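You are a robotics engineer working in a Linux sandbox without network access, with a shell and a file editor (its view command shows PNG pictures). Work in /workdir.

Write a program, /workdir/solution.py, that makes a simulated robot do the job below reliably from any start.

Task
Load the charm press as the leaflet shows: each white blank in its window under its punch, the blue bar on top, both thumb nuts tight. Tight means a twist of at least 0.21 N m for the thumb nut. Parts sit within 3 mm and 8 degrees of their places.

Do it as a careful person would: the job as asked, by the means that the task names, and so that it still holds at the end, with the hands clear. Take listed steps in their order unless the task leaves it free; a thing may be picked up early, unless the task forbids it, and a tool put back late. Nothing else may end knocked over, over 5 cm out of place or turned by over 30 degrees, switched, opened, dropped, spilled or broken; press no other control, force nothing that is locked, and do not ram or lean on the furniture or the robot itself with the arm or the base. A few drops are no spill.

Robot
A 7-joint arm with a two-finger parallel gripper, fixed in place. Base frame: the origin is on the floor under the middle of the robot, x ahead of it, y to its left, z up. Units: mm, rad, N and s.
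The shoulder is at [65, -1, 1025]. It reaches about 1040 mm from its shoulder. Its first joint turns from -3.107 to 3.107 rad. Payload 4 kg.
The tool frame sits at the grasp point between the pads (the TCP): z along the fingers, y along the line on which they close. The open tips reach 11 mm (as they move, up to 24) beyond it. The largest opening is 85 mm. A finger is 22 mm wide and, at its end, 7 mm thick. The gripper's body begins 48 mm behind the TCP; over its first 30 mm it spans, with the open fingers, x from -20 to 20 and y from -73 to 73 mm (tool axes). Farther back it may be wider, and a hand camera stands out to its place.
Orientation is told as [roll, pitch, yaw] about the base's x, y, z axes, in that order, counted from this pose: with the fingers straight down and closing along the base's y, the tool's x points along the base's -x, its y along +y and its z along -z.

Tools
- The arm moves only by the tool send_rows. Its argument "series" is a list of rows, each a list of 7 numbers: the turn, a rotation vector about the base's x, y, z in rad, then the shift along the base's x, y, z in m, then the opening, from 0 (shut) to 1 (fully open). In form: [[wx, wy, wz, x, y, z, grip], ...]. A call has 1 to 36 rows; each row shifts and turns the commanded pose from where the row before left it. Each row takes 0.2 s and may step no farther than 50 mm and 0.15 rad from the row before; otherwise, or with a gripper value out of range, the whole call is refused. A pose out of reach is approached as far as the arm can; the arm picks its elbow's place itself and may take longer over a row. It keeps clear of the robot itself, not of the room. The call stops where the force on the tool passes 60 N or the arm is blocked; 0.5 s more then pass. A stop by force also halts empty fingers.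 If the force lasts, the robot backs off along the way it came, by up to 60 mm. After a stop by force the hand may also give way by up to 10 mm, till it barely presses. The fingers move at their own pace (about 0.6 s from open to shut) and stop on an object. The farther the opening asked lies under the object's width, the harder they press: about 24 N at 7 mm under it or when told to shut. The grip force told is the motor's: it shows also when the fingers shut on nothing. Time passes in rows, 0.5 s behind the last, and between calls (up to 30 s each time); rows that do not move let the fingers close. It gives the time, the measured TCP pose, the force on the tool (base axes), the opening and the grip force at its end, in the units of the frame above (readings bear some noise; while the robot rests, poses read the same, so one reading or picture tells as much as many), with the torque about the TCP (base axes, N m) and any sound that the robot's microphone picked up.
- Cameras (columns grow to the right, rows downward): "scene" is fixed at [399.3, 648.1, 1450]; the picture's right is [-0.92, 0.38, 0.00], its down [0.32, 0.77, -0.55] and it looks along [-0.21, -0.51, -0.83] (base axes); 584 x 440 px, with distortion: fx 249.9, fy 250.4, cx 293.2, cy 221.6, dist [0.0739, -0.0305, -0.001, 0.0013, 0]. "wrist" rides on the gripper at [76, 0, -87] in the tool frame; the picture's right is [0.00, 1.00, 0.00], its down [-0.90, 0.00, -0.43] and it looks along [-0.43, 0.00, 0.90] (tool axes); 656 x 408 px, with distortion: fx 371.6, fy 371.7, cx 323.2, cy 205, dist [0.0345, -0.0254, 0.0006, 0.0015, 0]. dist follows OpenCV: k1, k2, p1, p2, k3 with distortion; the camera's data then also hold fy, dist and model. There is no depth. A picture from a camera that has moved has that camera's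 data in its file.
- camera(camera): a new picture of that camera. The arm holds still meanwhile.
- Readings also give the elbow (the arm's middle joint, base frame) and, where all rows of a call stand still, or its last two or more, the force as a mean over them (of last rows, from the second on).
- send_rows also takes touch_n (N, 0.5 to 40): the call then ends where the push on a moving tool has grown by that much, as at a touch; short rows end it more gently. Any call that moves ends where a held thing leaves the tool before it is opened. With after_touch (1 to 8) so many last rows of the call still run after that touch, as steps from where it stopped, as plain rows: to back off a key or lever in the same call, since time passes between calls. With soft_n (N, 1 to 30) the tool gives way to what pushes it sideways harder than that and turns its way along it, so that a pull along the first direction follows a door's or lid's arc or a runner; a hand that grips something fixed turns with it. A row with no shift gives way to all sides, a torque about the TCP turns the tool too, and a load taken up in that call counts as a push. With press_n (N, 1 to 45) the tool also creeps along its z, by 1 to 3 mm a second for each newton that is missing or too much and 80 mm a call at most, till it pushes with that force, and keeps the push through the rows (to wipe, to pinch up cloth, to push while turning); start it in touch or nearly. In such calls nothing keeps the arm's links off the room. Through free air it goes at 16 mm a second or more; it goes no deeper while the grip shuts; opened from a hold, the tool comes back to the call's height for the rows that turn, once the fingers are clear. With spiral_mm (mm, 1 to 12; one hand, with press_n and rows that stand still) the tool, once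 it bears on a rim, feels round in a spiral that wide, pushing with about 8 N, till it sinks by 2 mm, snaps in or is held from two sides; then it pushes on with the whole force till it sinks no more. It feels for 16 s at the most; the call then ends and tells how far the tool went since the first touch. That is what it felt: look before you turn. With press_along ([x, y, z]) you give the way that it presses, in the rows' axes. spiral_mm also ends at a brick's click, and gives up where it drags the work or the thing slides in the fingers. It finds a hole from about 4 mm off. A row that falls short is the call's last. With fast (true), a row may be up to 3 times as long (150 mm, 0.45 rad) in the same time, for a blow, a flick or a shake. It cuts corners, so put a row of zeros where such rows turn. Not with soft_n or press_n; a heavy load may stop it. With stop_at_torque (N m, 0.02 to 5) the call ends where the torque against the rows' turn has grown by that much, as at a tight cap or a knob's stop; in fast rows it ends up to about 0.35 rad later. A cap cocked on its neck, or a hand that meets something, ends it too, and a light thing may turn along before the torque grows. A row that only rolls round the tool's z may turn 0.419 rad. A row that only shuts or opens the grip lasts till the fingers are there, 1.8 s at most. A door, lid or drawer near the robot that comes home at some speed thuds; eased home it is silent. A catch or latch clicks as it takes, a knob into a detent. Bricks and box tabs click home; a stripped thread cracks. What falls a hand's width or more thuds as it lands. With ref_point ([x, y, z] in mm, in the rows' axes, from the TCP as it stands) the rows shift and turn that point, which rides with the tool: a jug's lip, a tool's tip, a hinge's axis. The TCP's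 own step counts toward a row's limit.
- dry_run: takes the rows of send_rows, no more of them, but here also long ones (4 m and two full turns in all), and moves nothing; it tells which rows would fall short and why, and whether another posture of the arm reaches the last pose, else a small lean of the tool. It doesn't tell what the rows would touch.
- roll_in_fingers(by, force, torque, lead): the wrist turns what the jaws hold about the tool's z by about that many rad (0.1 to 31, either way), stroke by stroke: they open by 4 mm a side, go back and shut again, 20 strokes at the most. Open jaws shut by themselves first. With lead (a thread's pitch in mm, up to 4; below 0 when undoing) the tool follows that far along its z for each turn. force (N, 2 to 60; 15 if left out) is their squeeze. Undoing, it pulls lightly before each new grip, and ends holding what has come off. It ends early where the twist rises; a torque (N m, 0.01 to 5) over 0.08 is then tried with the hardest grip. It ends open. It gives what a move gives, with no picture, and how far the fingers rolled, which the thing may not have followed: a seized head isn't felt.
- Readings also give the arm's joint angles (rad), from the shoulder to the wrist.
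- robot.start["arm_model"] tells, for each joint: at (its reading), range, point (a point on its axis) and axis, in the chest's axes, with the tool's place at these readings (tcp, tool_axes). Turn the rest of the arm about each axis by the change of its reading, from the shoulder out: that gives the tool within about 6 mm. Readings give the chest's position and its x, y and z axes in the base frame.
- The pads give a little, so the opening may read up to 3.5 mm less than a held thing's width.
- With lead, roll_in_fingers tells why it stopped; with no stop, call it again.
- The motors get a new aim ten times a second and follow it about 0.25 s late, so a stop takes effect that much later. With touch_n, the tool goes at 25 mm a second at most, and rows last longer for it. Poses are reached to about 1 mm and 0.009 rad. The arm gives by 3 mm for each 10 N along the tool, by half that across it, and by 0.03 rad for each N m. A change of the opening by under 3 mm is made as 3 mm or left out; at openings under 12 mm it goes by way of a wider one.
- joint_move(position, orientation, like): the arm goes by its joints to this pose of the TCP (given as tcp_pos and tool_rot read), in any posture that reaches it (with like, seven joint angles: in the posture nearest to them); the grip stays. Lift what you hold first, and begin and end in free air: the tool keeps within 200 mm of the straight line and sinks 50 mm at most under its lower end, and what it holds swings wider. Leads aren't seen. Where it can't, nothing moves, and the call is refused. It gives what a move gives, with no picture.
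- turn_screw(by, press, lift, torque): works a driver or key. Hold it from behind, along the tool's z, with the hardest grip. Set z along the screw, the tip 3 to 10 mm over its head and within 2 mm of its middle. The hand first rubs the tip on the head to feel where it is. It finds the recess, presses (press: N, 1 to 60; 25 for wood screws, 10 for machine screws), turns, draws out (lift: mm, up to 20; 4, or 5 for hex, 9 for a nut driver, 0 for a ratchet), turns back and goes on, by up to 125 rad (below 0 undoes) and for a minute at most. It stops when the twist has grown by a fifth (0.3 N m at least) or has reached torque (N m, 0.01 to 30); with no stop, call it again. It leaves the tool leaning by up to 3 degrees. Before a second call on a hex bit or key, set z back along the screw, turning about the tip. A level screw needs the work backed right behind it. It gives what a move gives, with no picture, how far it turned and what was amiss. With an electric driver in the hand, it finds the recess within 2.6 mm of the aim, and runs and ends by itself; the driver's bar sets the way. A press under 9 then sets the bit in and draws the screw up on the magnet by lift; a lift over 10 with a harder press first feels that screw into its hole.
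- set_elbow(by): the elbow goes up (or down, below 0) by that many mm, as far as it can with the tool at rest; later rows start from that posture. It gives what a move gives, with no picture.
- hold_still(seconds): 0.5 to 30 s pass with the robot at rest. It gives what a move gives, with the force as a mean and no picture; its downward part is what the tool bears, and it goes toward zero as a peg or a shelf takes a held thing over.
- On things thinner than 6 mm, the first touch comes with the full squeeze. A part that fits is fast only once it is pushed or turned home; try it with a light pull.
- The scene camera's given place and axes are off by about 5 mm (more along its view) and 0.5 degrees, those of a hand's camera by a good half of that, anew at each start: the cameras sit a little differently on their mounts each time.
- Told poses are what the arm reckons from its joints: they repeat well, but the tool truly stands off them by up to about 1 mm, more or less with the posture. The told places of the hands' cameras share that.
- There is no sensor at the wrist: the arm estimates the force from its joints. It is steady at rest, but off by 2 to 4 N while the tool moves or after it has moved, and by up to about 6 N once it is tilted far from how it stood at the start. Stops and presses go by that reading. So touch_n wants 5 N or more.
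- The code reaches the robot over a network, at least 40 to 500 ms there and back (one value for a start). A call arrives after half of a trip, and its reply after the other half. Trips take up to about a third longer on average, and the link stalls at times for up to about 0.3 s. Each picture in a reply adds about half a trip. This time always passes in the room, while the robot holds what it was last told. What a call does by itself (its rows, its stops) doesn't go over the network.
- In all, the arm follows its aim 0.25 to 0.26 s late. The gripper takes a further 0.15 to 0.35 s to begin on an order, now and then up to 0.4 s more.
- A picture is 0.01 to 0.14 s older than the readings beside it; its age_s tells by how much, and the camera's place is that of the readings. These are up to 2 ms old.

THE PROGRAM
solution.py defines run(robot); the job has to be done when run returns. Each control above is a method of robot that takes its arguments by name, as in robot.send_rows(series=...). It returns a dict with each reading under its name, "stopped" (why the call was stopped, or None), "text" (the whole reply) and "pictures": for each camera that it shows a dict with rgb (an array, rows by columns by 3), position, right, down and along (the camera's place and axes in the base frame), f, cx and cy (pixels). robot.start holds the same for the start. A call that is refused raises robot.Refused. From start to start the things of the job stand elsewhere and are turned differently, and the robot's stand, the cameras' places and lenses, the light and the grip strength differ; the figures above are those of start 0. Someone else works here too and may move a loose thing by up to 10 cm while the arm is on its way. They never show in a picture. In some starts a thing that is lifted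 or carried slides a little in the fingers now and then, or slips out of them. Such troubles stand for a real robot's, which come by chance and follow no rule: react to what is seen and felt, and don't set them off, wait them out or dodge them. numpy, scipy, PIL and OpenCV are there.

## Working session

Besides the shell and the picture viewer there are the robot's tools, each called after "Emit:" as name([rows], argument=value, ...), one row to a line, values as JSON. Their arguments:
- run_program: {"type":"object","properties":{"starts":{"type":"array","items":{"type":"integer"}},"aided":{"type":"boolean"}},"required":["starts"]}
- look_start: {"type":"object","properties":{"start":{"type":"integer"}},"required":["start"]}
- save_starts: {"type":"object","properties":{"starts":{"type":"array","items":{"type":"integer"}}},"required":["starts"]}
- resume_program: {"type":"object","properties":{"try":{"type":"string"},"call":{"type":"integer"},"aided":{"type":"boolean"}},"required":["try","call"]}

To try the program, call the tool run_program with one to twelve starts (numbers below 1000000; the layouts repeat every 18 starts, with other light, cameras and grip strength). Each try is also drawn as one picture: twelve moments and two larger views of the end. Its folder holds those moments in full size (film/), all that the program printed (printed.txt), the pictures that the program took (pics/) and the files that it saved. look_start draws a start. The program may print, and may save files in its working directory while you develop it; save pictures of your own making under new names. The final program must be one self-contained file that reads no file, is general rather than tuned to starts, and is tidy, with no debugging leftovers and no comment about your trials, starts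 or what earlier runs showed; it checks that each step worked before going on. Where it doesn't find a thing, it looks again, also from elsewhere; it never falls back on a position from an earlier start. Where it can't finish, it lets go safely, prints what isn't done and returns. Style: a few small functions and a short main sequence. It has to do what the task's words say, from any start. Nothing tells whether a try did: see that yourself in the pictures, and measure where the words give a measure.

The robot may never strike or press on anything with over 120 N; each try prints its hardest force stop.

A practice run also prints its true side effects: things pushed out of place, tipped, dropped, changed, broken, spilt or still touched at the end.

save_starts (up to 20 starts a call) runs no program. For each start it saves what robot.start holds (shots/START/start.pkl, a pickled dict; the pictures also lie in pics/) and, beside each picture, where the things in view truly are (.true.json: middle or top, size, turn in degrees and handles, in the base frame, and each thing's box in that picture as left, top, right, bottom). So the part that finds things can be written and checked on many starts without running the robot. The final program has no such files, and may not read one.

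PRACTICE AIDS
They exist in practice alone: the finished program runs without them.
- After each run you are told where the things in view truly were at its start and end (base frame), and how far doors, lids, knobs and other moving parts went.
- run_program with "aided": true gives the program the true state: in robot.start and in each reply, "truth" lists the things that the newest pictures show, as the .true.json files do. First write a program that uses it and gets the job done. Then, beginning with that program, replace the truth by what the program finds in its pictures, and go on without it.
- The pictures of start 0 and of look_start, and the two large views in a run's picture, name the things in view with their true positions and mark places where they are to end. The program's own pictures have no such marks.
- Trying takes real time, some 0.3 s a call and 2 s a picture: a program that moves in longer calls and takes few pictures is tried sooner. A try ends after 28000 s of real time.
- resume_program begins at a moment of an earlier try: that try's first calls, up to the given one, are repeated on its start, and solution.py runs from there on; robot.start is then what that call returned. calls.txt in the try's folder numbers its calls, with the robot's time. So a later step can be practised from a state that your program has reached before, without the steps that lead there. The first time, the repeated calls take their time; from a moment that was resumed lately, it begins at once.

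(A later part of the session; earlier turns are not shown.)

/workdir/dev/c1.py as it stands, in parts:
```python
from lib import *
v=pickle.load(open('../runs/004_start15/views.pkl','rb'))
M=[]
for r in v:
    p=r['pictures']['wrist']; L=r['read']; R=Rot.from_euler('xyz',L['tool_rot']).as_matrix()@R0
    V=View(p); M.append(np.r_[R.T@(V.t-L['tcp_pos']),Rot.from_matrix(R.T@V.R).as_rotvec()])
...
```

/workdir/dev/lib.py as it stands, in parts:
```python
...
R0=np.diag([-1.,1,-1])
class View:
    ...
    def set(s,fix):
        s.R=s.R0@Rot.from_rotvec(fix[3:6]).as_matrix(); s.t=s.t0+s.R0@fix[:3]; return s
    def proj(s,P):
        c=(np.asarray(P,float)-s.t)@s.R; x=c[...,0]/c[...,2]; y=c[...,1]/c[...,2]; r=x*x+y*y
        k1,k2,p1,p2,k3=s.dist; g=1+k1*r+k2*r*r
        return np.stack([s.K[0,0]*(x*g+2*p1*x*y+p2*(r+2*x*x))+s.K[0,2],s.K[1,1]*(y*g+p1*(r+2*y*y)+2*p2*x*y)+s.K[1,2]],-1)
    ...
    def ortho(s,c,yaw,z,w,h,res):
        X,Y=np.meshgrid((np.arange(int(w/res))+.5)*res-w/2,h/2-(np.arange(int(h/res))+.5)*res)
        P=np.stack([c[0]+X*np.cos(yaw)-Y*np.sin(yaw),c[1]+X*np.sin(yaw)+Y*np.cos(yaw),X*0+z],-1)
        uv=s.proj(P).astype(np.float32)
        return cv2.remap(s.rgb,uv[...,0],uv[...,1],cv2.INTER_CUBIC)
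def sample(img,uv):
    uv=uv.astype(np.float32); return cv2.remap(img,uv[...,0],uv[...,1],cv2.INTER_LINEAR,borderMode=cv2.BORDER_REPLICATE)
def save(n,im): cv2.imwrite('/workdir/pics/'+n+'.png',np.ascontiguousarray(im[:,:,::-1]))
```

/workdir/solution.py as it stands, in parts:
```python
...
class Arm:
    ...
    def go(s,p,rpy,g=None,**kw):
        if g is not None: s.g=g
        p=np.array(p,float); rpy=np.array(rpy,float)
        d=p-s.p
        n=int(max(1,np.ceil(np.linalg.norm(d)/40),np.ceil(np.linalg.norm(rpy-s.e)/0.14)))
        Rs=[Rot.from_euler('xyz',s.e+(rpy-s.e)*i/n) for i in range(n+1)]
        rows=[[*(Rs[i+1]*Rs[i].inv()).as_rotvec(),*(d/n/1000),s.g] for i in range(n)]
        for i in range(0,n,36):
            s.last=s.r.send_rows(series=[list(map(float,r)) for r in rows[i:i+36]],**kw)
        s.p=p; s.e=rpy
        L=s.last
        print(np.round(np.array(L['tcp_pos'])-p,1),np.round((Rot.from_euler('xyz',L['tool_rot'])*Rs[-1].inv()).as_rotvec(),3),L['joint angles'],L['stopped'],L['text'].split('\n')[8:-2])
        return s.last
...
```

View /workdir/pics/a.png

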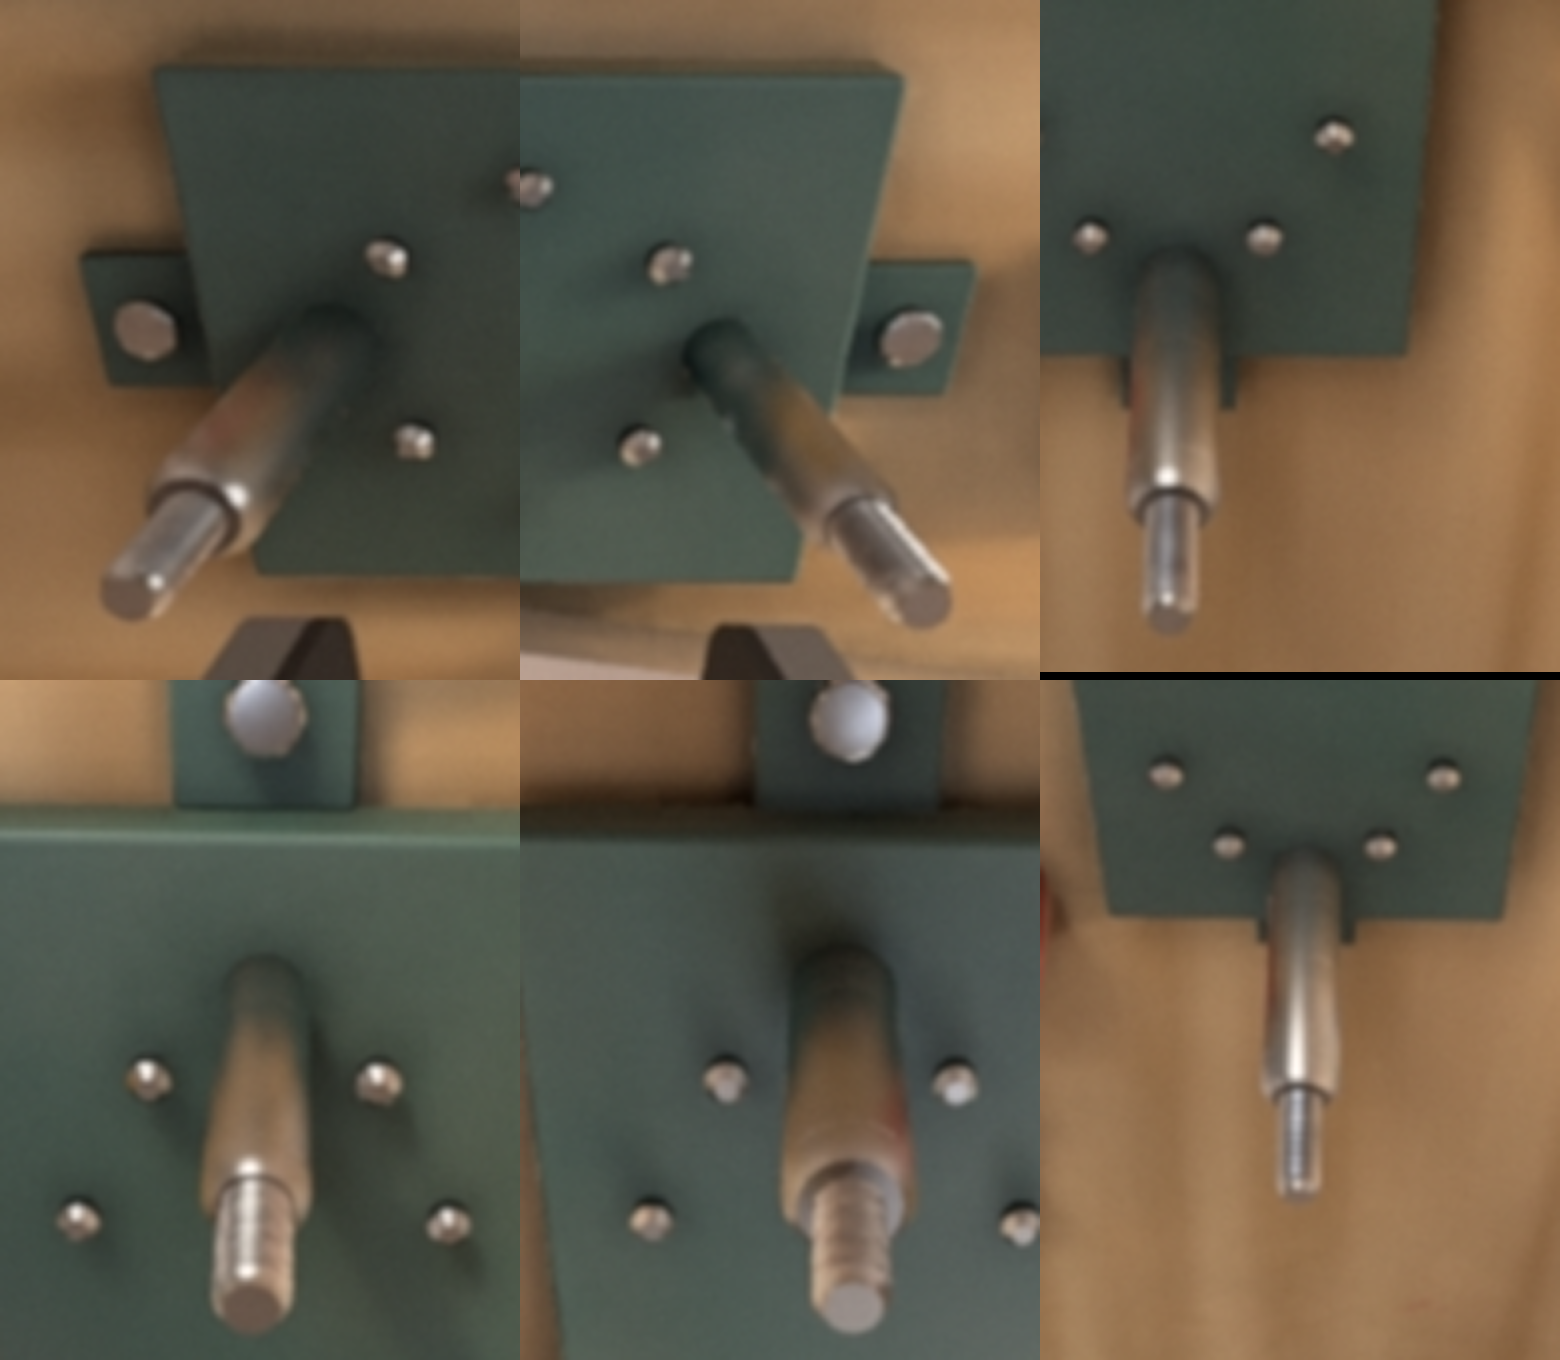

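```bash
cd /workdir/dev; cat >> lib.py <<'E'
def resample(poly,step):
    poly=np.asarray(poly,float); P=[];N=[]
    for a,b in zip(poly,np.roll(poly,-1,0)):
        L=np.linalg.norm(b-a); n=max(1,int(round(L/step))); d=(b-a)/L
        P+=[a+(b-a)*(i+.5)/n for i in range(n)]; N+=[[d[1],-d[0]]]*n
    return np.array(P),np.array(N)
def rect(l,w): return np.array([[l,w],[-l,w],[-l,-w],[l,-w]])/2
def rz(a): return Rot.from_rotvec([0,0,a]).as_matrix()
def fmask(uv):
    u=np.abs(uv[:,0]-325); v=uv[:,1]
    return (u<320)&(v>4)&(v<403)&~((v>255)&(u>120)&(u<175+(v-255)*1.3))
def edges(V,P,T,r):
    uv=V.proj(P); t=V.proj(P+T*0.5)-uv; t/=np.linalg.norm(t,axis=1)[:,None]; n=np.c_[t[:,1],-t[:,0]]
    s=np.arange(-r-1,r+1.01,.5); pr=sum(sample(V.img,uv[:,None]+s[None,:,None]*n[:,None]+k*t[:,None]) for k in(-1,0,1))/3
    g=np.linalg.norm(pr[:,2:]-pr[:,:-2],axis=2); s=s[1:-1]
    pk=(g[:,1:-1]>=g[:,:-2])&(g[:,1:-1]>=g[:,2:])
    i=np.argmax(g[:,1:-1]*pk*np.exp(-(s[1:-1]/r)**2),1)+1; k=np.arange(len(i))
    a,b,c=g[k,i-1],g[k,i],g[k,i+1]; d=s[i]+.25*(a-c)/np.minimum(a-2*b+c,-1e-6)
    ok=pk[k,i-1]&(b>5)&fmask(uv)
    return uv+n*d[:,None],n,ok,b
E
cat > c2.py <<'E'
from lib import *
import sys
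v=pickle.load(open('../runs/004_start15/views.pkl','rb'))
ids=list(range(13))+[14,21,26,27]
MR=Rot.from_rotvec([-0.3478004,-0.34878575,1.54324764]).as_matrix(); Mt=np.array([76.47,-.37,-85.87])
for mode in ['cam','tcp']:
  Vs=[View(v[i]['pictures']['wrist']) for i in ids]
  if mode=='tcp':
    for V,i in zip(Vs,ids):
        L=v[i]['read']; R=Rot.from_euler('xyz',L['tool_rot']).as_matrix()@R0; V.R0=R@MR; V.t0=L['tcp_pos']+R@Mt
  x=np.r_[np.zeros(6),514,150,735,np.pi/2,216,88,12,0]
  U,N=resample(rect(216,88),3); keep=~((np.abs(N[:,0])>.5)&(np.abs(U[:,1])<16)); U=U[keep]/[216,88]; N=N[keep]
  def pts(x,bot):
    return np.c_[U*x[10:12],np.where(bot,0,x[12])]@rz(x[9]).T+x[6:9]
  def setv(V,x):
    V.set(x[:6]); V.K[0,0]=371.6*(1+x[13]);V.K[1,1]=371.7*(1+x[13])
  for r in [10,8,5,3,2,2]:
    D=[]
    for V in Vs:
        setv(V,x); n3=np.c_[N,N[:,0]*0]@rz(x[9]).T; P=pts(x,False); bot=((V.t-P)*n3).sum(1)>0
        e,n,ok,b=edges(V,pts(x,bot),np.cross([0,0,1],n3),r); D.append((bot,e,n,ok))
    def res(x,sp=False):
        o=[]
        for V,(bot,e,n,ok) in zip(Vs,D):
            setv(V,x); o.append(((V.proj(pts(x,bot))-e)*n).sum(1)[ok])
        return o if sp else np.r_[np.concatenate(o),x[13]*(1e4 if len(sys.argv)<2 else 0)]
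    x=least_squares(res,x,loss='soft_l1',f_scale=.3,x_scale='jac').x
  np.set_printoptions(precision=4,suppress=True,linewidth=150)
  print(mode,x); print(np.array([np.median(np.abs(o)) for o in res(x,True)]))
  if mode=='cam': np.save('x15.npy',x)
E
python3 c2.py; python3 c2.py f;python3 c2.py >/dev/null
```

```text
Traceback (most recent call last):
  File "/workdir/dev/c2.py", line 20, in <module>
    setv(V,x); n3=np.c_[N,N[:,0]*0]@rz(x[9]).T; P=pts(x,False); bot=((V.t-P)*n3).sum(1)>0
                                                  ~~~^^^^^^^^^
  File "/workdir/dev/c2.py", line 14, in pts
    return np.c_[U*x[10:12],np.where(bot,0,x[12])]@rz(x[9]).T+x[6:9]
           ~~~~~^^^^^^^^^^^^^^^^^^^^^^^^^^^^^^^^^^
ValueError: all the input array dimensions except for the concatenation axis must match exactly, but along dimension 0, the array at index 0 has size 180 and the array at index 1 has size 1
Traceback (most recent call last):
  File "/workdir/dev/c2.py", line 20, in <module>
    setv(V,x); n3=np.c_[N,N[:,0]*0]@rz(x[9]).T; P=pts(x,False); bot=((V.t-P)*n3).sum(1)>0
                                                  ~~~^^^^^^^^^
  File "/workdir/dev/c2.py", line 14, in pts
    return np.c_[U*x[10:12],np.where(bot,0,x[12])]@rz(x[9]).T+x[6:9]
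           ~~~~~^^^^^^^^^^^^^^^^^^^^^^^^^^^^^^^^^^
ValueError: all the input array dimensions except for the concatenation axis must match exactly, but along dimension 0, the array at index 0 has size 180 and the array at index 1 has size 1
Traceback (most recent call last):
  File "/workdir/dev/c2.py", line 20, in <module>
    setv(V,x); n3=np.c_[N,N[:,0]*0]@rz(x[9]).T; P=pts(x,False); bot=((V.t-P)*n3).sum(1)>0
                                                  ~~~^^^^^^^^^
  File "/workdir/dev/c2.py", line 14, in pts
    return np.c_[U*x[10:12],np.where(bot,0,x[12])]@rz(x[9]).T+x[6:9]
           ~~~~~^^^^^^^^^^^^^^^^^^^^^^^^^^^^^^^^^^
ValueError: all the input array dimensions except for the concatenation axis must match exactly, but along dimension 0, the array at index 0 has size 180 and the array at index 1 has size 1
```

```bash
cd /workdir/dev; sed -i 's/np.where(bot,0,x\[12\])/np.where(bot,0,x[12])+U[:,0]*0/' c2.py; python3 c2.py f; python3 c2.py 2>&1 | tail -20
```

```text
cam [ -0.6028   1.1655  -1.2896   0.0006   0.0062  -0.0018 513.6442 151.3376 735.5166   1.5661 217.6141  88.7581  10.3627   0.01  ]
[0.2189 0.6708 0.3872 0.2845 0.3216 0.4851 0.2124 0.3794 0.172  0.2513 0.2631 0.2678 0.3669 0.0665 0.3419 0.464  0.3473]
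tcp [ -0.4614   1.7425  -2.8013   0.0006   0.0069  -0.0021 513.1636 150.3399 736.5156   1.5662 217.3402  88.7952  10.3766   0.0126]
[0.2864 0.4244 0.295  0.3648 0.3232 0.3568 0.4088 0.3702 0.3958 0.2353 0.3362 0.2582 0.4614 0.2221 0.2203 0.1198 0.169 ]
cam [ -0.225    0.2465  -0.1384  -0.0017   0.0052  -0.0071 513.587  151.3657 734.9538   1.5713 219.1997  89.4419  10.4198  -0.    ]
[0.2538 0.5529 0.3056 0.2618 0.3308 0.2866 0.2725 0.4436 0.2407 0.2808 0.2552 0.2566 0.3825 0.138  0.1703 0.0837 0.2187]
tcp [ -0.1219   1.9156  -0.3959   0.0015   0.0056  -0.0005 513.1549 150.3409 736.5959   1.5643 217.8938  89.0362  10.1325   0.    ]
[0.4968 0.4232 0.3265 0.3996 0.3627 0.4295 0.4093 0.3327 0.4211 0.263  0.4175 0.3393 0.3909 0.1788 0.3242 0.1968 0.0916]
```

```bash
cd /workdir/dev; cat >> lib.py <<'E'
def grid(im,w,h,res,step=10):
    im=im.copy(); ov=im.copy()
    for x in np.arange(-(w//2//step)*step,w/2,step): u=int(round((x+w/2)/res-.5)); cv2.line(ov,(u,0),(u,im.shape[0]),(0,255,255) if x else (0,0,255),1)
    for y in np.arange(-(h//2//step)*step,h/2,step): u=int(round((h/2-y)/res-.5)); cv2.line(ov,(0,u),(im.shape[1],u),(0,255,255) if y else (0,0,255),1)
    return cv2.addWeighted(im,.7,ov,.3,0)
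E
cat > c3.py <<'E'
from lib import *
v=pickle.load(open('../runs/004_start15/views.pkl','rb')); x=np.load('x15.npy')
W=lambda i:View(v[i]['pictures']['wrist'],x[:6])
ims=[grid(W(i).ortho([602,246],np.radians(-99),749,220,60,.14),220,60,.14) for i in (13,15,14)]
save('a',np.vstack(ims))
E
python3 c3.py
```

```text
(no output)
```

View /workdir/pics/a.png

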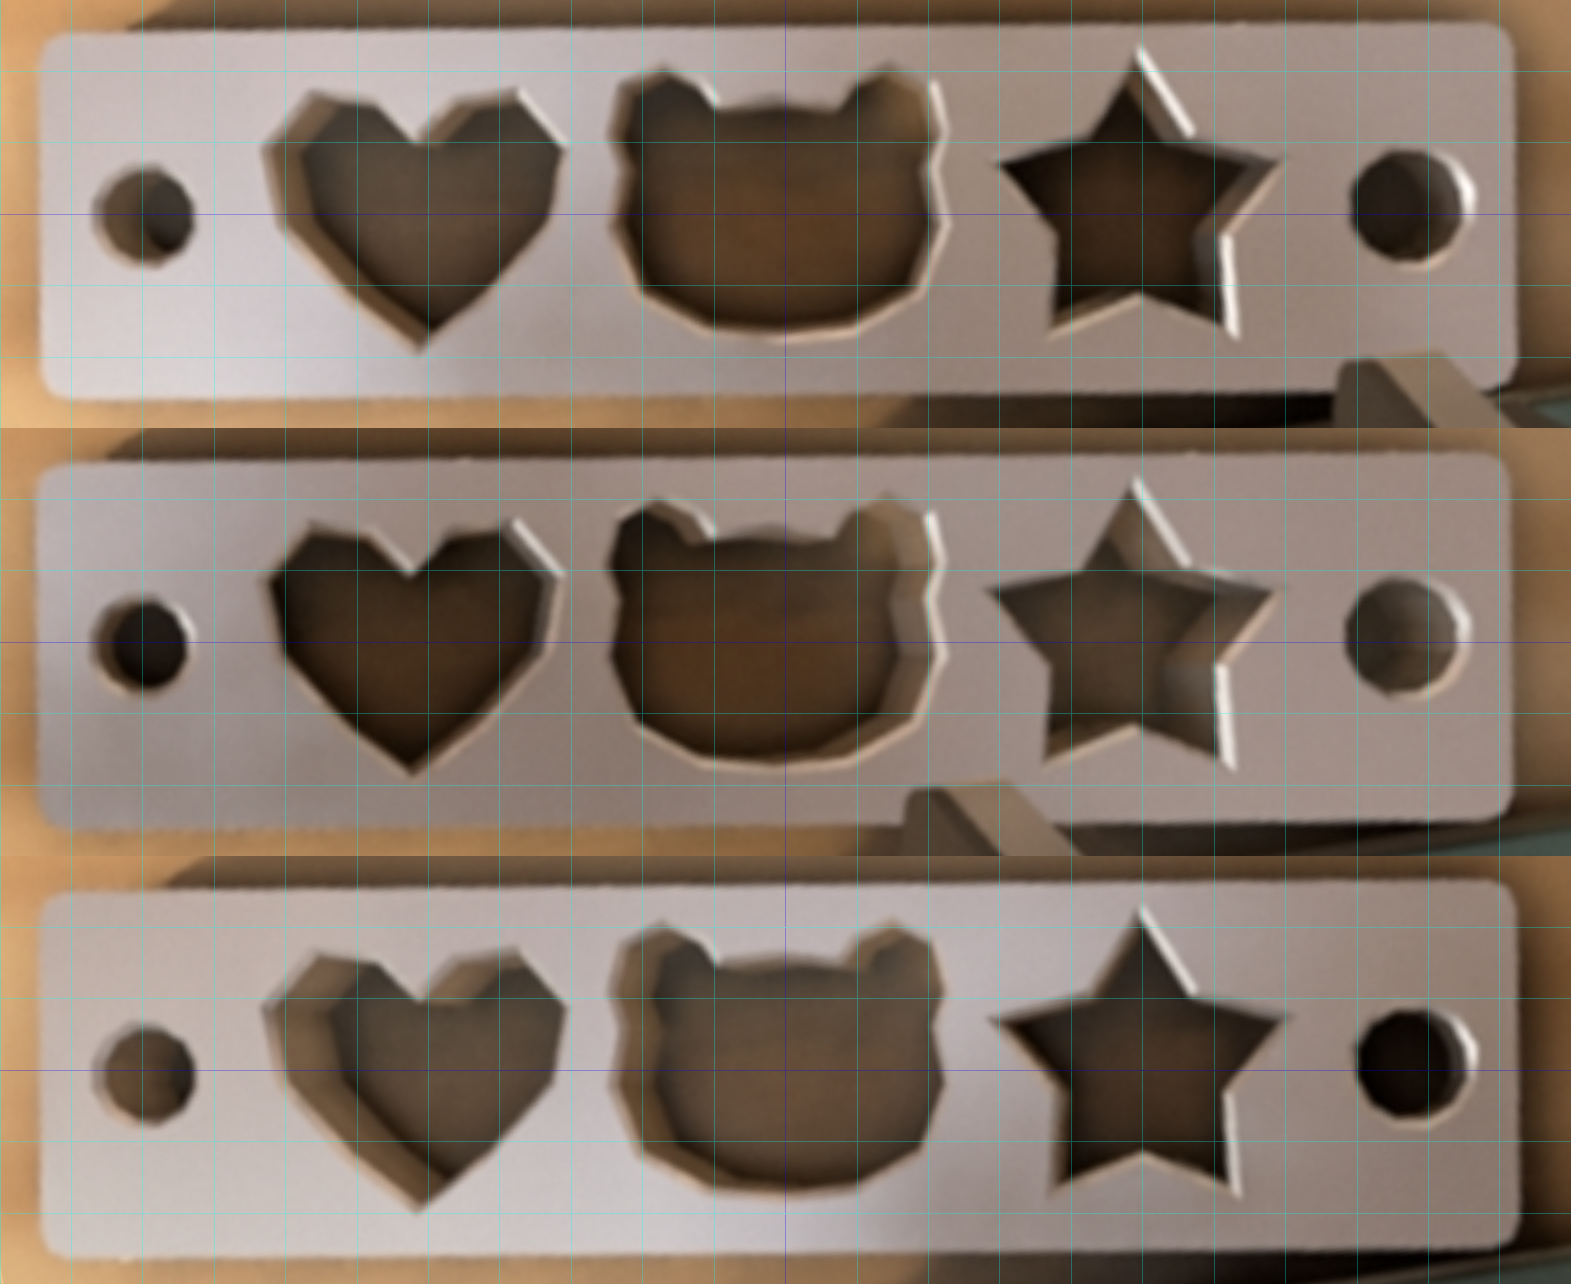

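```bash
cd /workdir/dev; cat > c4.py <<'E'
from lib import *
v=pickle.load(open('../runs/004_start15/views.pkl','rb')); x=np.load('x15.npy')
v3=pickle.load(open('../runs/003_start15/views.pkl','rb'))
W=lambda i:View((v[i] if i<100 else v3[i-100])['pictures']['wrist'],x[:6])
L=[(17,421,346,-76,744),(18,461,536,11,744),(20,334,243,-89,744),(111,408,-85,-76,757),(107,434,33,82,757),(21,421,214,-11,757)]
ims=[grid(W(i).ortho([a,b],np.radians(y),z,52,52,.1),52,52,.1,5) for i,a,b,y,z in L]
save('a',np.vstack([np.hstack(ims[:3]),np.hstack(ims[3:])]))
E
python3 c4.py
```

```text
(no output)
```

View /workdir/pics/a.png

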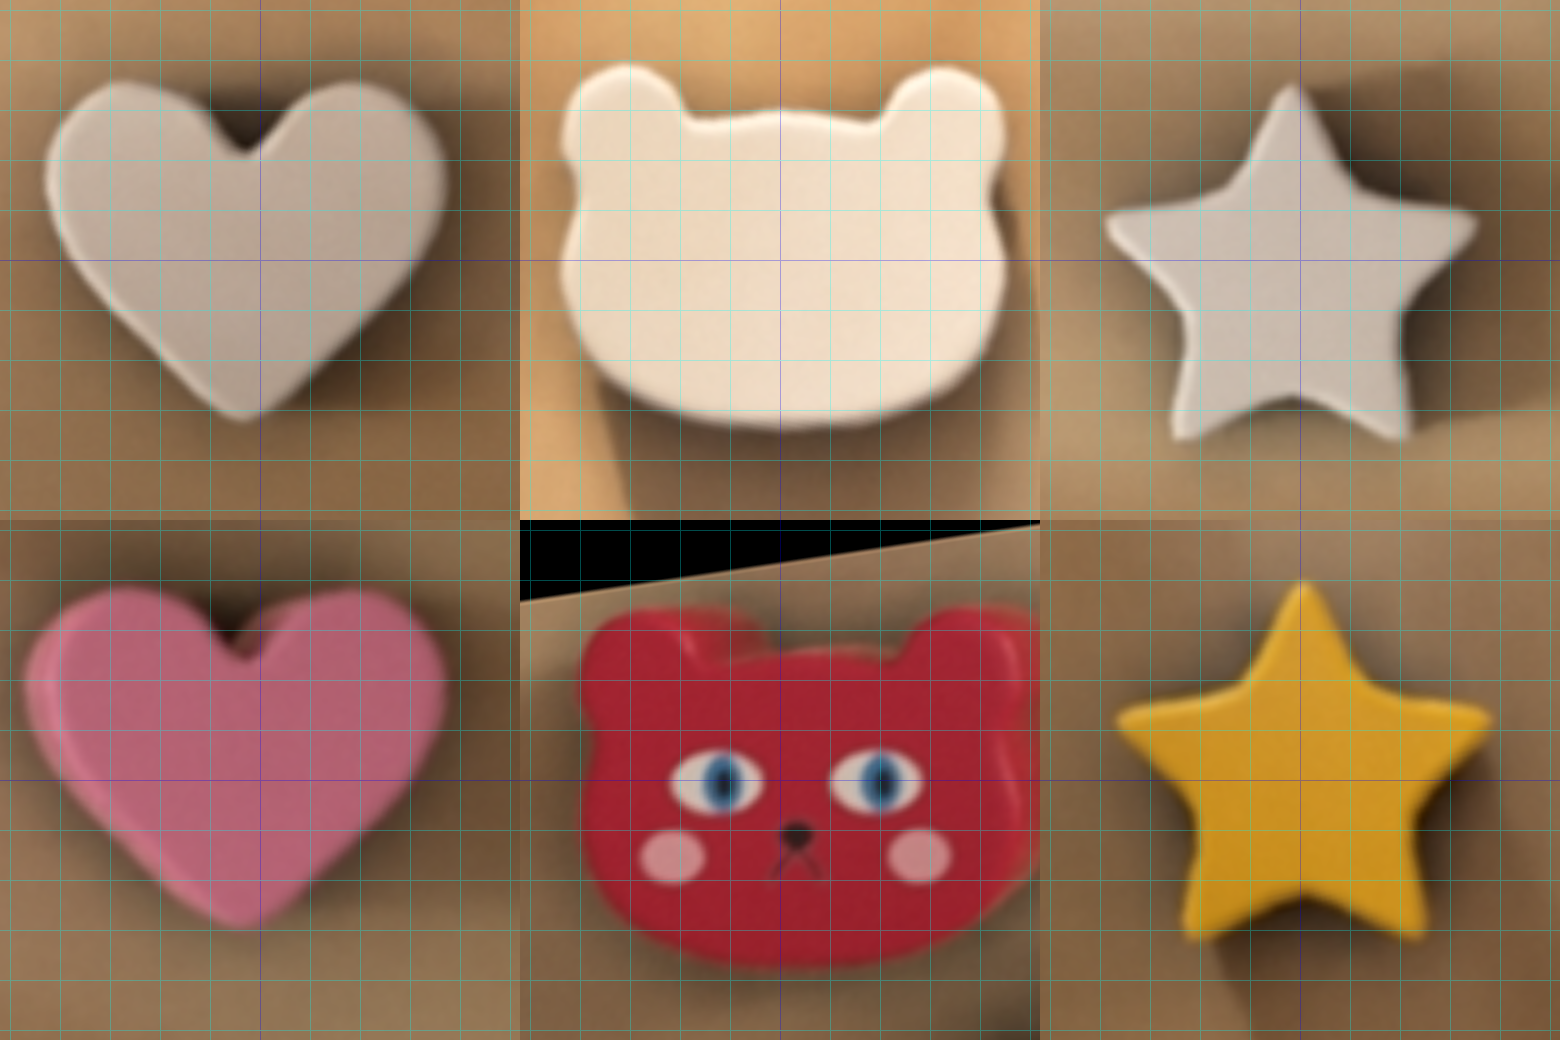

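```bash
cd /workdir/dev; cat > c5.py <<'E'
from lib import *
np.set_printoptions(precision=2,suppress=True,linewidth=170)
for s in range(18):
    d=pickle.load(open(f'../shots/{s}/start.pkl','rb')); print(s,d['joint angles'])
v=pickle.load(open('../runs/004_start15/views.pkl','rb')); x=np.load('x15.npy')
W=lambda i:View(v[i]['pictures']['wrist'],x[:6])
def mirror(h):
    h=np.array(h,float); return np.r_[h,h[-2:0:-1]*[-1,1]]
def star(h):
    h=np.array(h,float); a=np.r_[h,h[-2:0:-1]*[-1,1]@rz(0)[:2,:2]] 
    return a
heart=[(0,-17),(2,-16.3),(7,-12),(12,-7.3),(16.5,-2.3),(19.2,2.5),(20,7.5),(19,11.5),(16.5,15),(13.8,16.5),(11.5,17),(8,16.3),(4.7,14.3),(2,11),(0,9.7)]
bear=[(0,-18.2),(6,-17.8),(12,-16.2),(17,-13.2),(20.5,-9),(22.2,-3),(22,0.5),(20.8,5.5),(22.2,11),(21.5,15),(19,17.5),(15.8,18.2),(12.5,17),(9.3,12.6),(5,13),(0,13.5)]
def fitshape(h,views,name,sym):
    h=np.array(h,float)
    def poly(q):
        if sym==1:
            hh=q.reshape(-1,2).copy(); hh[0,0]=hh[-1,0]=0; return mirror(hh)
        hh=q.reshape(-1,2).copy(); hh[-1,0]=0; hh[0]=np.linalg.norm(hh[0])*np.array([np.sin(np.pi/5),np.cos(np.pi/5)])
        arm=np.r_[hh,hh[-2:0:-1]*[-1,1]]
        return np.concatenate([arm@rz(k*2*np.pi/5)[:2,:2].T for k in range(5)])
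    q=np.r_[h.ravel(),np.concatenate([[a,b,np.radians(y)] for _,a,b,y,z in views])]; n=h.size
    f=np.array([.15,.5,.85])[:,None,None]
    def pts(q,k):
        p=poly(q[:n]); d=np.roll(p,-1,0)-p; P=(p+f*d).reshape(-1,2); T=(d+0*f).reshape(-1,2); a,b,y=q[n+3*k:n+3*k+3]
        return np.c_[P,P[:,0]*0]@rz(y).T+[a,b,views[k][4]],np.c_[T,T[:,0]*0]@rz(y).T/np.linalg.norm(T,axis=1)[:,None]
    Vs=[W(a[0]) for a in views]
    for it,r in enumerate([6,4,3,2,2,2,2]):
        D=[edges(V,*pts(q,k),r) for k,V in enumerate(Vs)]
        q=least_squares(lambda q:np.concatenate([((V.proj(pts(q,k)[0])-e)*nn).sum(1)[ok] for k,(V,(e,nn,ok,b)) in enumerate(zip(Vs,D))]+[(q[:n]-h.ravel())*(5 if it<2 else .4)]),q,loss='soft_l1',f_scale=.4).x
    p=poly(q[:n]); print(name,np.round(q[:n].reshape(-1,2),1).tolist(),p.min(0),p.max(0),q[n:]); return p
fitshape(heart,[(17,420,347,-76,743.3),(19,420,347,-76,743.3)],'heart',1)
fitshape(bear,[(18,461,537,11,743.3)],'bear',1)
fitshape([(6.2,8.6),(4.3,11.7),(2.7,15.5),(1.2,18.7),(0,19.5)],[(20,332,243.5,-89,743.3),(21,421,212,-11,756.3)],'star',5)
# plate
wh=[(0,-19.6),(9.8,-11.6),(19.4,-1.6),(21.6,9.3),(14.6,17.7),(5.8,15.9),(0,10.2)]
wb=[(0,-18.7),(10.8,-17.6),(20.2,-12),(23.8,-1.8),(22.4,5.5),(23.8,11),(22.2,17.7),(16,20.7),(10.4,17.8),(8.3,14.6),(0,15.9)]
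q0=np.r_[np.ravel(wh),np.ravel(wb),22.6,11.7,-50.7,0,50.7,0,-89,7.3,89,8.7,207,52,[602,247,np.radians(-98.6)]*3]
def polys(q):
    a=q[:14].reshape(-1,2).copy();a[0,0]=a[-1,0]=0; b=q[14:36].reshape(-1,2).copy();b[0,0]=b[-1,0]=0
    R,r,xh,xb,xs,ys,x1,r1,x2,r2,L,Wd=q[36:48]; k=np.arange(10)*np.pi/5; t=np.arange(16)*np.pi/8; c=np.c_[np.cos(t),np.sin(t)]
    return [mirror(a)+[xh,0],mirror(b)+[xb,0],np.c_[-np.sin(k),np.cos(k)]*np.array([R,r]*5)[:,None]+[xs,ys],c*r1+[x1,0],c*r2+[x2,0],rect(L,Wd)]
def pts(q,k):
    P=[];T=[]
    for j,p in enumerate(polys(q)):
        f=np.linspace(.1,.9,40 if j==5 else 1 if j>2 else 5)[:,None,None]; d=np.roll(p,-1,0)-p; P.append((p+f*d).reshape(-1,2)); T.append((d+0*f).reshape(-1,2))
    P=np.concatenate(P);T=np.concatenate(T);a,b,y=q[48+3*k:51+3*k]
    return np.c_[P,P[:,0]*0]@rz(y).T+[a,b,748.4],np.c_[T,T[:,0]*0]@rz(y).T/np.linalg.norm(T,axis=1)[:,None]
Vs=[W(i) for i in (13,14,15)]; q=q0.copy()
for it,r in enumerate([5,3,2,1.5,1.5,1.5]):
    D=[edges(V,*pts(q,k),r) for k,V in enumerate(Vs)]
    q=least_squares(lambda q:np.concatenate([((V.proj(pts(q,k)[0])-e)*nn).sum(1)[ok] for k,(V,(e,nn,ok,b)) in enumerate(zip(Vs,D))]+[(q[:48]-q0[:48])*(5 if it<2 else .3)]),q,loss='soft_l1',f_scale=.4).x
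print(np.round(q[:14].reshape(-1,2),1).tolist(),np.round(q[14:36].reshape(-1,2),1).tolist(),q[36:48],q[48:])
E
python3 c5.py
```

```text
0 [1.372, 0.112, -0.009, 1.539, 0.0, 1.491, 1.761]
1 [1.047, 0.291, 0.117, 1.382, -0.037, 1.47, 2.208]
2 [0.827, 0.37, -0.002, 1.433, 0.0, 1.339, 2.313]
3 [-0.787, 0.452, -1.466, 1.501, 0.45, 1.587, 2.48]
4 [-0.122, 0.464, 0.607, 1.248, -0.258, 1.504, -2.445]
5 [-0.559, 0.424, -1.173, 1.471, 0.391, 1.503, 2.532]
6 [-0.565, 0.421, -1.201, 1.384, 0.389, 1.595, 2.548]
7 [-0.881, 0.564, -1.375, 1.571, 0.555, 1.466, 2.618]
8 [0.014, 0.354, -0.67, 1.578, 0.225, 1.29, 2.424]
9 [2.07, -0.815, 1.381, 1.627, 0.801, 1.67, 2.47]
10 [1.304, 0.328, 0.01, 1.494, -0.003, 1.319, 1.85]
11 [0.682, 0.253, -0.096, 1.477, 0.023, 1.412, 2.36]
12 [0.623, 0.272, -0.14, 1.651, 0.04, 1.22, 2.37]
13 [0.386, 0.431, 0.864, 1.496, -0.33, 1.365, -2.642]
14 [0.335, 0.51, 0.782, 1.417, -0.36, 1.358, -2.686]
15 [-0.265, 0.387, -0.874, 1.573, 0.304, 1.325, 2.494]
16 [-0.38, 0.421, -1.03, 1.379, 0.358, 1.539, 2.52]
17 [0.745, 0.239, 0.0, 1.379, 0.0, 1.524, 2.396]
heart [[0.0, -17.0], [2.7, -16.1], [7.0, -12.2], [12.1, -7.1], [16.4, -2.4], [19.3, 2.4], [20.3, 7.6], [19.1, 11.6], [16.5, 14.8], [13.9, 16.5], [11.3, 16.9], [7.8, 16.3], [4.5, 14.4], [1.7, 11.0], [0.0, 9.8]] [-20.26 -17.04] [20.26 16.89] [421.47 347.75  -1.33 421.4  347.77  -1.33]
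bear [[0.0, -18.1], [7.5, -17.4], [11.8, -16.2], [17.2, -13.6], [20.5, -9.3], [22.4, -3.2], [22.0, 0.1], [20.5, 5.4], [22.4, 11.0], [21.4, 15.3], [18.9, 17.5], [15.5, 18.3], [11.9, 16.9], [9.1, 12.7], [5.2, 13.1], [0.0, 13.9]] [-22.4  -18.12] [22.4  18.33] [461.11 537.26   0.18]
star [[6.7, 9.4], [4.8, 11.8], [2.9, 15.6], [1.6, 18.3], [0.0, 19.9]] [-18.91 -16.08] [18.91 19.88] [331.87 243.82  -1.55 421.48 214.06  -0.19]
[[0.0, -18.7], [9.4, -11.2], [18.5, -1.2], [20.5, 9.0], [14.0, 16.5], [5.6, 15.2], [-0.0, 9.7]] [[0.0, -17.3], [10.1, -16.3], [19.2, -11.3], [22.9, -2.1], [21.4, 5.8], [23.1, 10.9], [21.3, 17.4], [15.9, 20.1], [11.0, 17.6], [8.7, 14.5], [-0.0, 14.8]] [ 20.99  11.96 -50.66  -0.11  50.55   0.06 -88.52   6.43  88.32   7.86 207.28  51.76] [602.61 247.05  -1.72 602.26 246.91  -1.72 602.33 247.5   -1.72]
```

```bash
cd /workdir; cat > solution.py <<'E'
import numpy as np, cv2, json, pickle
from scipy.spatial.transform import Rotation as Rot
R0=np.diag([-1.,1,-1])
MR=Rot.from_rotvec([-0.3478004,-0.34878575,1.54324764]).as_matrix(); Mt=np.array([76.47,-.37,-85.87])
def turn(a): return Rot.from_rotvec([a[1],a[2],0])*Rot.from_rotvec([0,0,a[0]])
class Arm:
    def __init__(s,robot):
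        s.r=robot; s.last=robot.start; s.g=1.0; s.out=[]
    def home(s,p):
        az=np.arctan2(p[1],p[0]-60)
        s.last=s.r.joint_move(position=list(map(float,p)),orientation=[0,0,np.pi],like=[az,.4,0,1.5,0,1.2,-az])
        s.p=np.array(p,float); s.a=np.array([-np.pi,0,0]); print('home',s.last['time_s'],s.last['joint angles'],s.last['tcp_pos'])
    def go(s,p,a,g=None,**kw):
        if g is not None: s.g=g
        p=np.array(p,float); a=np.array(a,float); d=p-s.p
        n=int(max(1,np.ceil(np.linalg.norm(d)/40),np.ceil(np.linalg.norm(a-s.a)/0.14)))
        Rs=[turn(s.a+(a-s.a)*i/n) for i in range(n+1)]
        rows=[[*(Rs[i+1]*Rs[i].inv()).as_rotvec(),*(d/n/1000),s.g] for i in range(n)]
        for i in range(0,n,36):
            s.last=s.r.send_rows(series=[list(map(float,r)) for r in rows[i:i+36]],**kw)
        s.p=p; s.a=a; L=s.last
        if np.linalg.norm(L['tcp_pos']-p)>3.5:
            print('short',p,a,L['text']); s.p=np.array(L['tcp_pos'])
    def snap(s,tag):
        r=s.r.camera(camera='wrist'); r['read']=s.last; r['tag']=tag; r['a']=s.a; s.out.append(r)
    def aim(s,target,dist,a):
        R=turn(a).as_matrix()@R0
        s.go(np.array(target)-dist*(R@MR[:,2])-R@Mt,a)
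def base_xy(p):
    rgb=p['rgb'].astype(float)+1; K=np.array([[p['f'],0,p['cx']],[0,p['fy'],p['cy']],[0,0,1]])
    m=((rgb[...,1]>rgb[...,0]*1.08)&(rgb[...,1]>rgb[...,2]*.95)&(rgb[...,1]>25)).astype(np.uint8)
    m=cv2.morphologyEx(m,cv2.MORPH_OPEN,np.ones((3,3)))
    n,l,st,c=cv2.connectedComponentsWithStats(m); o=[]
    for i in range(1,n):
        x=cv2.undistortPoints(c[i].reshape(1,1,2),K,p['dist']).ravel(); r=p['right']*x[0]+p['down']*x[1]+p['along']; P=p['position']+r*(745-p['position'][2])/r[2]
        if 400<P[0]<750 and abs(P[1])<400 and r[2]<0: o.append((st[i,4],*P[:2]))
    return np.array(max(o)[1:]) if o else np.array([590,120.])
def run(robot):
    a=Arm(robot); B=base_xy(robot.start['pictures']['scene']); print(B)
    a.home([B[0]-130,B[1],1050])
    T={}
    for dy in [310,90,-130,-350]:
        a.aim([B[0]-15,B[1]+dy,735],380,[-np.pi,0,-.44]); a.snap('survey')
    for yaw,d in [(-np.pi/2,290),(-np.pi,230),(-1.5*np.pi,290)]:
        a.aim([*B,745],d,[yaw,0,0]); a.snap('cal')
    for r in a.out:
        for t in r['truth']: T[t['name']+(str(t['centre'][:2]) if 'nut' in t['name'] else '')]=t
    for t in sorted(T.values(),key=lambda t:t['centre'][1]):
        if not any(k in t['name'] for k in('blank','punch','nut','bar','die','anvil')): continue
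        c=np.array(t['centre'][:2]); az=np.arctan2(c[1],c[0]-60); long=t['size'][0]>100
        ys=[np.radians(t['yaw'])+k*np.pi for k in range(-4,3)]; ys=[y for y in ys if az-2*np.pi+.3<y<az-.3]
        y=min(ys,key=lambda y:-np.cos(y)*(c[0]-B[0])/100+abs(y-a.a[0])*.1)
        p=c-(40 if long else 0)*np.array([np.cos(y),np.sin(y)])
        ex=max(0,np.hypot(p[0]-60,p[1])-690)/310; lean=ex*np.array([np.sin(az),-np.cos(az)])
        if c[0]>B[0]+60: a.go([*(p-60*np.array([np.cos(az),np.sin(az)])),875],[y,*lean])
        a.go([*p,865],[y,*lean]); a.snap(t['name'])
        if c[0]>B[0]+60: a.go([*(p-60*np.array([np.cos(az),np.sin(az)])),875],[y,*lean])
    print(a.last['joint angles'])
    pickle.dump(a.out,open('views.pkl','wb'))
E
```

```text
(no output)
```

Emit:
run_program(starts=[9,4], aided=true)

```text
start 9: the program ran to its end; ended at 63 s after 41 calls; force stops 0; side effects: none; picture: runs/005_start9/film.png
truly, at the start (base frame, mm): anvil pad middle [631.0, 397.0, 741.0], turned -4.0 degrees; die plate middle [797.0, 256.0, 742.0], turned -89.0 degrees; heart blank middle [592.0, 103.0, 739.0], turned 10.0 degrees; heart punch middle [623.0, -69.0, 746.0], turned -40.0 degrees; bear blank middle [599.0, 511.0, 739.0], turned 180.0 degrees; bear punch middle [567.0, -151.0, 746.0], turned -174.0 degrees; star blank middle [522.0, 272.0, 739.0], turned -90.0 degrees; star punch middle [532.0, 21.0, 746.0], turned 18.0 degrees; clamp bar middle [738.0, 11.0, 741.0], turned 63.0 degrees; thumb nut middle [509.0, -117.0, 742.0], turned -169.0 degrees; thumb nut middle [547.0, -222.0, 742.0], turned 113.0 degrees
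truly, at the end (base frame, mm): anvil pad middle [631.0, 397.0, 741.0], turned -4.0 degrees; die plate middle [797.0, 256.0, 742.0], turned -89.0 degrees; heart blank middle [592.0, 103.0, 739.0], turned 10.0 degrees; heart punch middle [623.0, -69.0, 746.0], turned -40.0 degrees; bear blank middle [599.0, 511.0, 739.0], turned 180.0 degrees; star blank middle [522.0, 272.0, 739.0], turned -90.0 degrees; star punch middle [532.0, 21.0, 746.0], turned 18.0 degrees; clamp bar middle [738.0, 11.0, 741.0], turned 63.0 degrees; thumb nut middle [509.0, -117.0, 742.0], turned -169.0 degrees; bear ear middle [553.0, 585.0, 745.0], turned -90.0 degrees; party hat middle [658.0, 585.0, 753.0], turned -90.0 degrees; bear ear middle [553.0, 650.0, 745.0], turned -90.0 degrees; bear head middle [673.0, 695.0, 761.0], turned -90.0 degrees; bow collar middle [553.0, 730.0, 740.0], turned -90.0 degrees; round plinth middle [668.0, 860.0, 787.0], turned -90.0 degrees; leaflet middle [947.0, 280.0, 868.0], turned -88.0 degrees
[663.2111105  147.43999889]
home 8.5 [0.45, 0.454, 0.251, 1.264, -0.112, 1.436, -0.209] [533.3, 147.5, 1050.4]
[0.785, 1.112, 0.112, 0.588, -0.103, 1.274, -0.723]

start 4: the program ran to its end; ended at 72 s after 41 calls; force stops 0; side effects: none; picture: runs/005_start4/film.png
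truly, at the start (base frame, mm): anvil pad middle [600.0, 346.0, 741.0], turned 12.0 degrees; die plate middle [792.0, 241.0, 742.0], turned -84.0 degrees; heart blank middle [523.0, 429.0, 739.0], turned 108.0 degrees; heart punch middle [755.0, 89.0, 746.0], turned -62.0 degrees; bear blank middle [581.0, 146.0, 739.0], turned -137.0 degrees; bear punch middle [543.0, -321.0, 746.0], turned -153.0 degrees; star blank middle [503.0, 170.0, 739.0], turned -87.0 degrees; star punch middle [496.0, -146.0, 746.0], turned 17.0 degrees; clamp bar middle [702.0, -104.0, 741.0], turned 169.0 degrees; thumb nut middle [559.0, -141.0, 742.0], turned -84.0 degrees; thumb nut middle [654.0, -227.0, 742.0], turned -119.0 degrees
truly, at the end (base frame, mm): anvil pad middle [600.0, 346.0, 741.0], turned 12.0 degrees; die plate middle [792.0, 241.0, 742.0], turned -84.0 degrees; heart blank middle [523.0, 429.0, 739.0], turned 108.0 degrees; bear blank middle [581.0, 146.0, 739.0], turned -137.0 degrees; bear punch middle [543.0, -321.0, 746.0], turned -153.0 degrees; star blank middle [503.0, 170.0, 739.0], turned -87.0 degrees; star punch middle [496.0, -146.0, 746.0], turned 17.0 degrees; clamp bar middle [702.0, -104.0, 741.0], turned 169.0 degrees; thumb nut middle [559.0, -141.0, 742.0], turned -84.0 degrees; thumb nut middle [654.0, -227.0, 742.0], turned -119.0 degrees; bear ear middle [553.0, 535.0, 745.0], turned -90.0 degrees; party hat middle [658.0, 535.0, 753.0], turned -90.0 degrees; bear ear middle [553.0, 600.0, 745.0], turned -90.0 degrees; bow collar middle [553.0, 680.0, 740.0], turned -90.0 degrees; bear head middle [673.0, 645.0, 761.0], turned -90.0 degrees
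[657.85792571 122.20900497]
home 7.1 [0.237, 0.424, -0.023, 1.304, 0.009, 1.412, -0.264] [528.1, 121.8, 1049.9]
[0.941, 0.941, 0.473, 1.011, -0.394, 1.265, -1.78]
```

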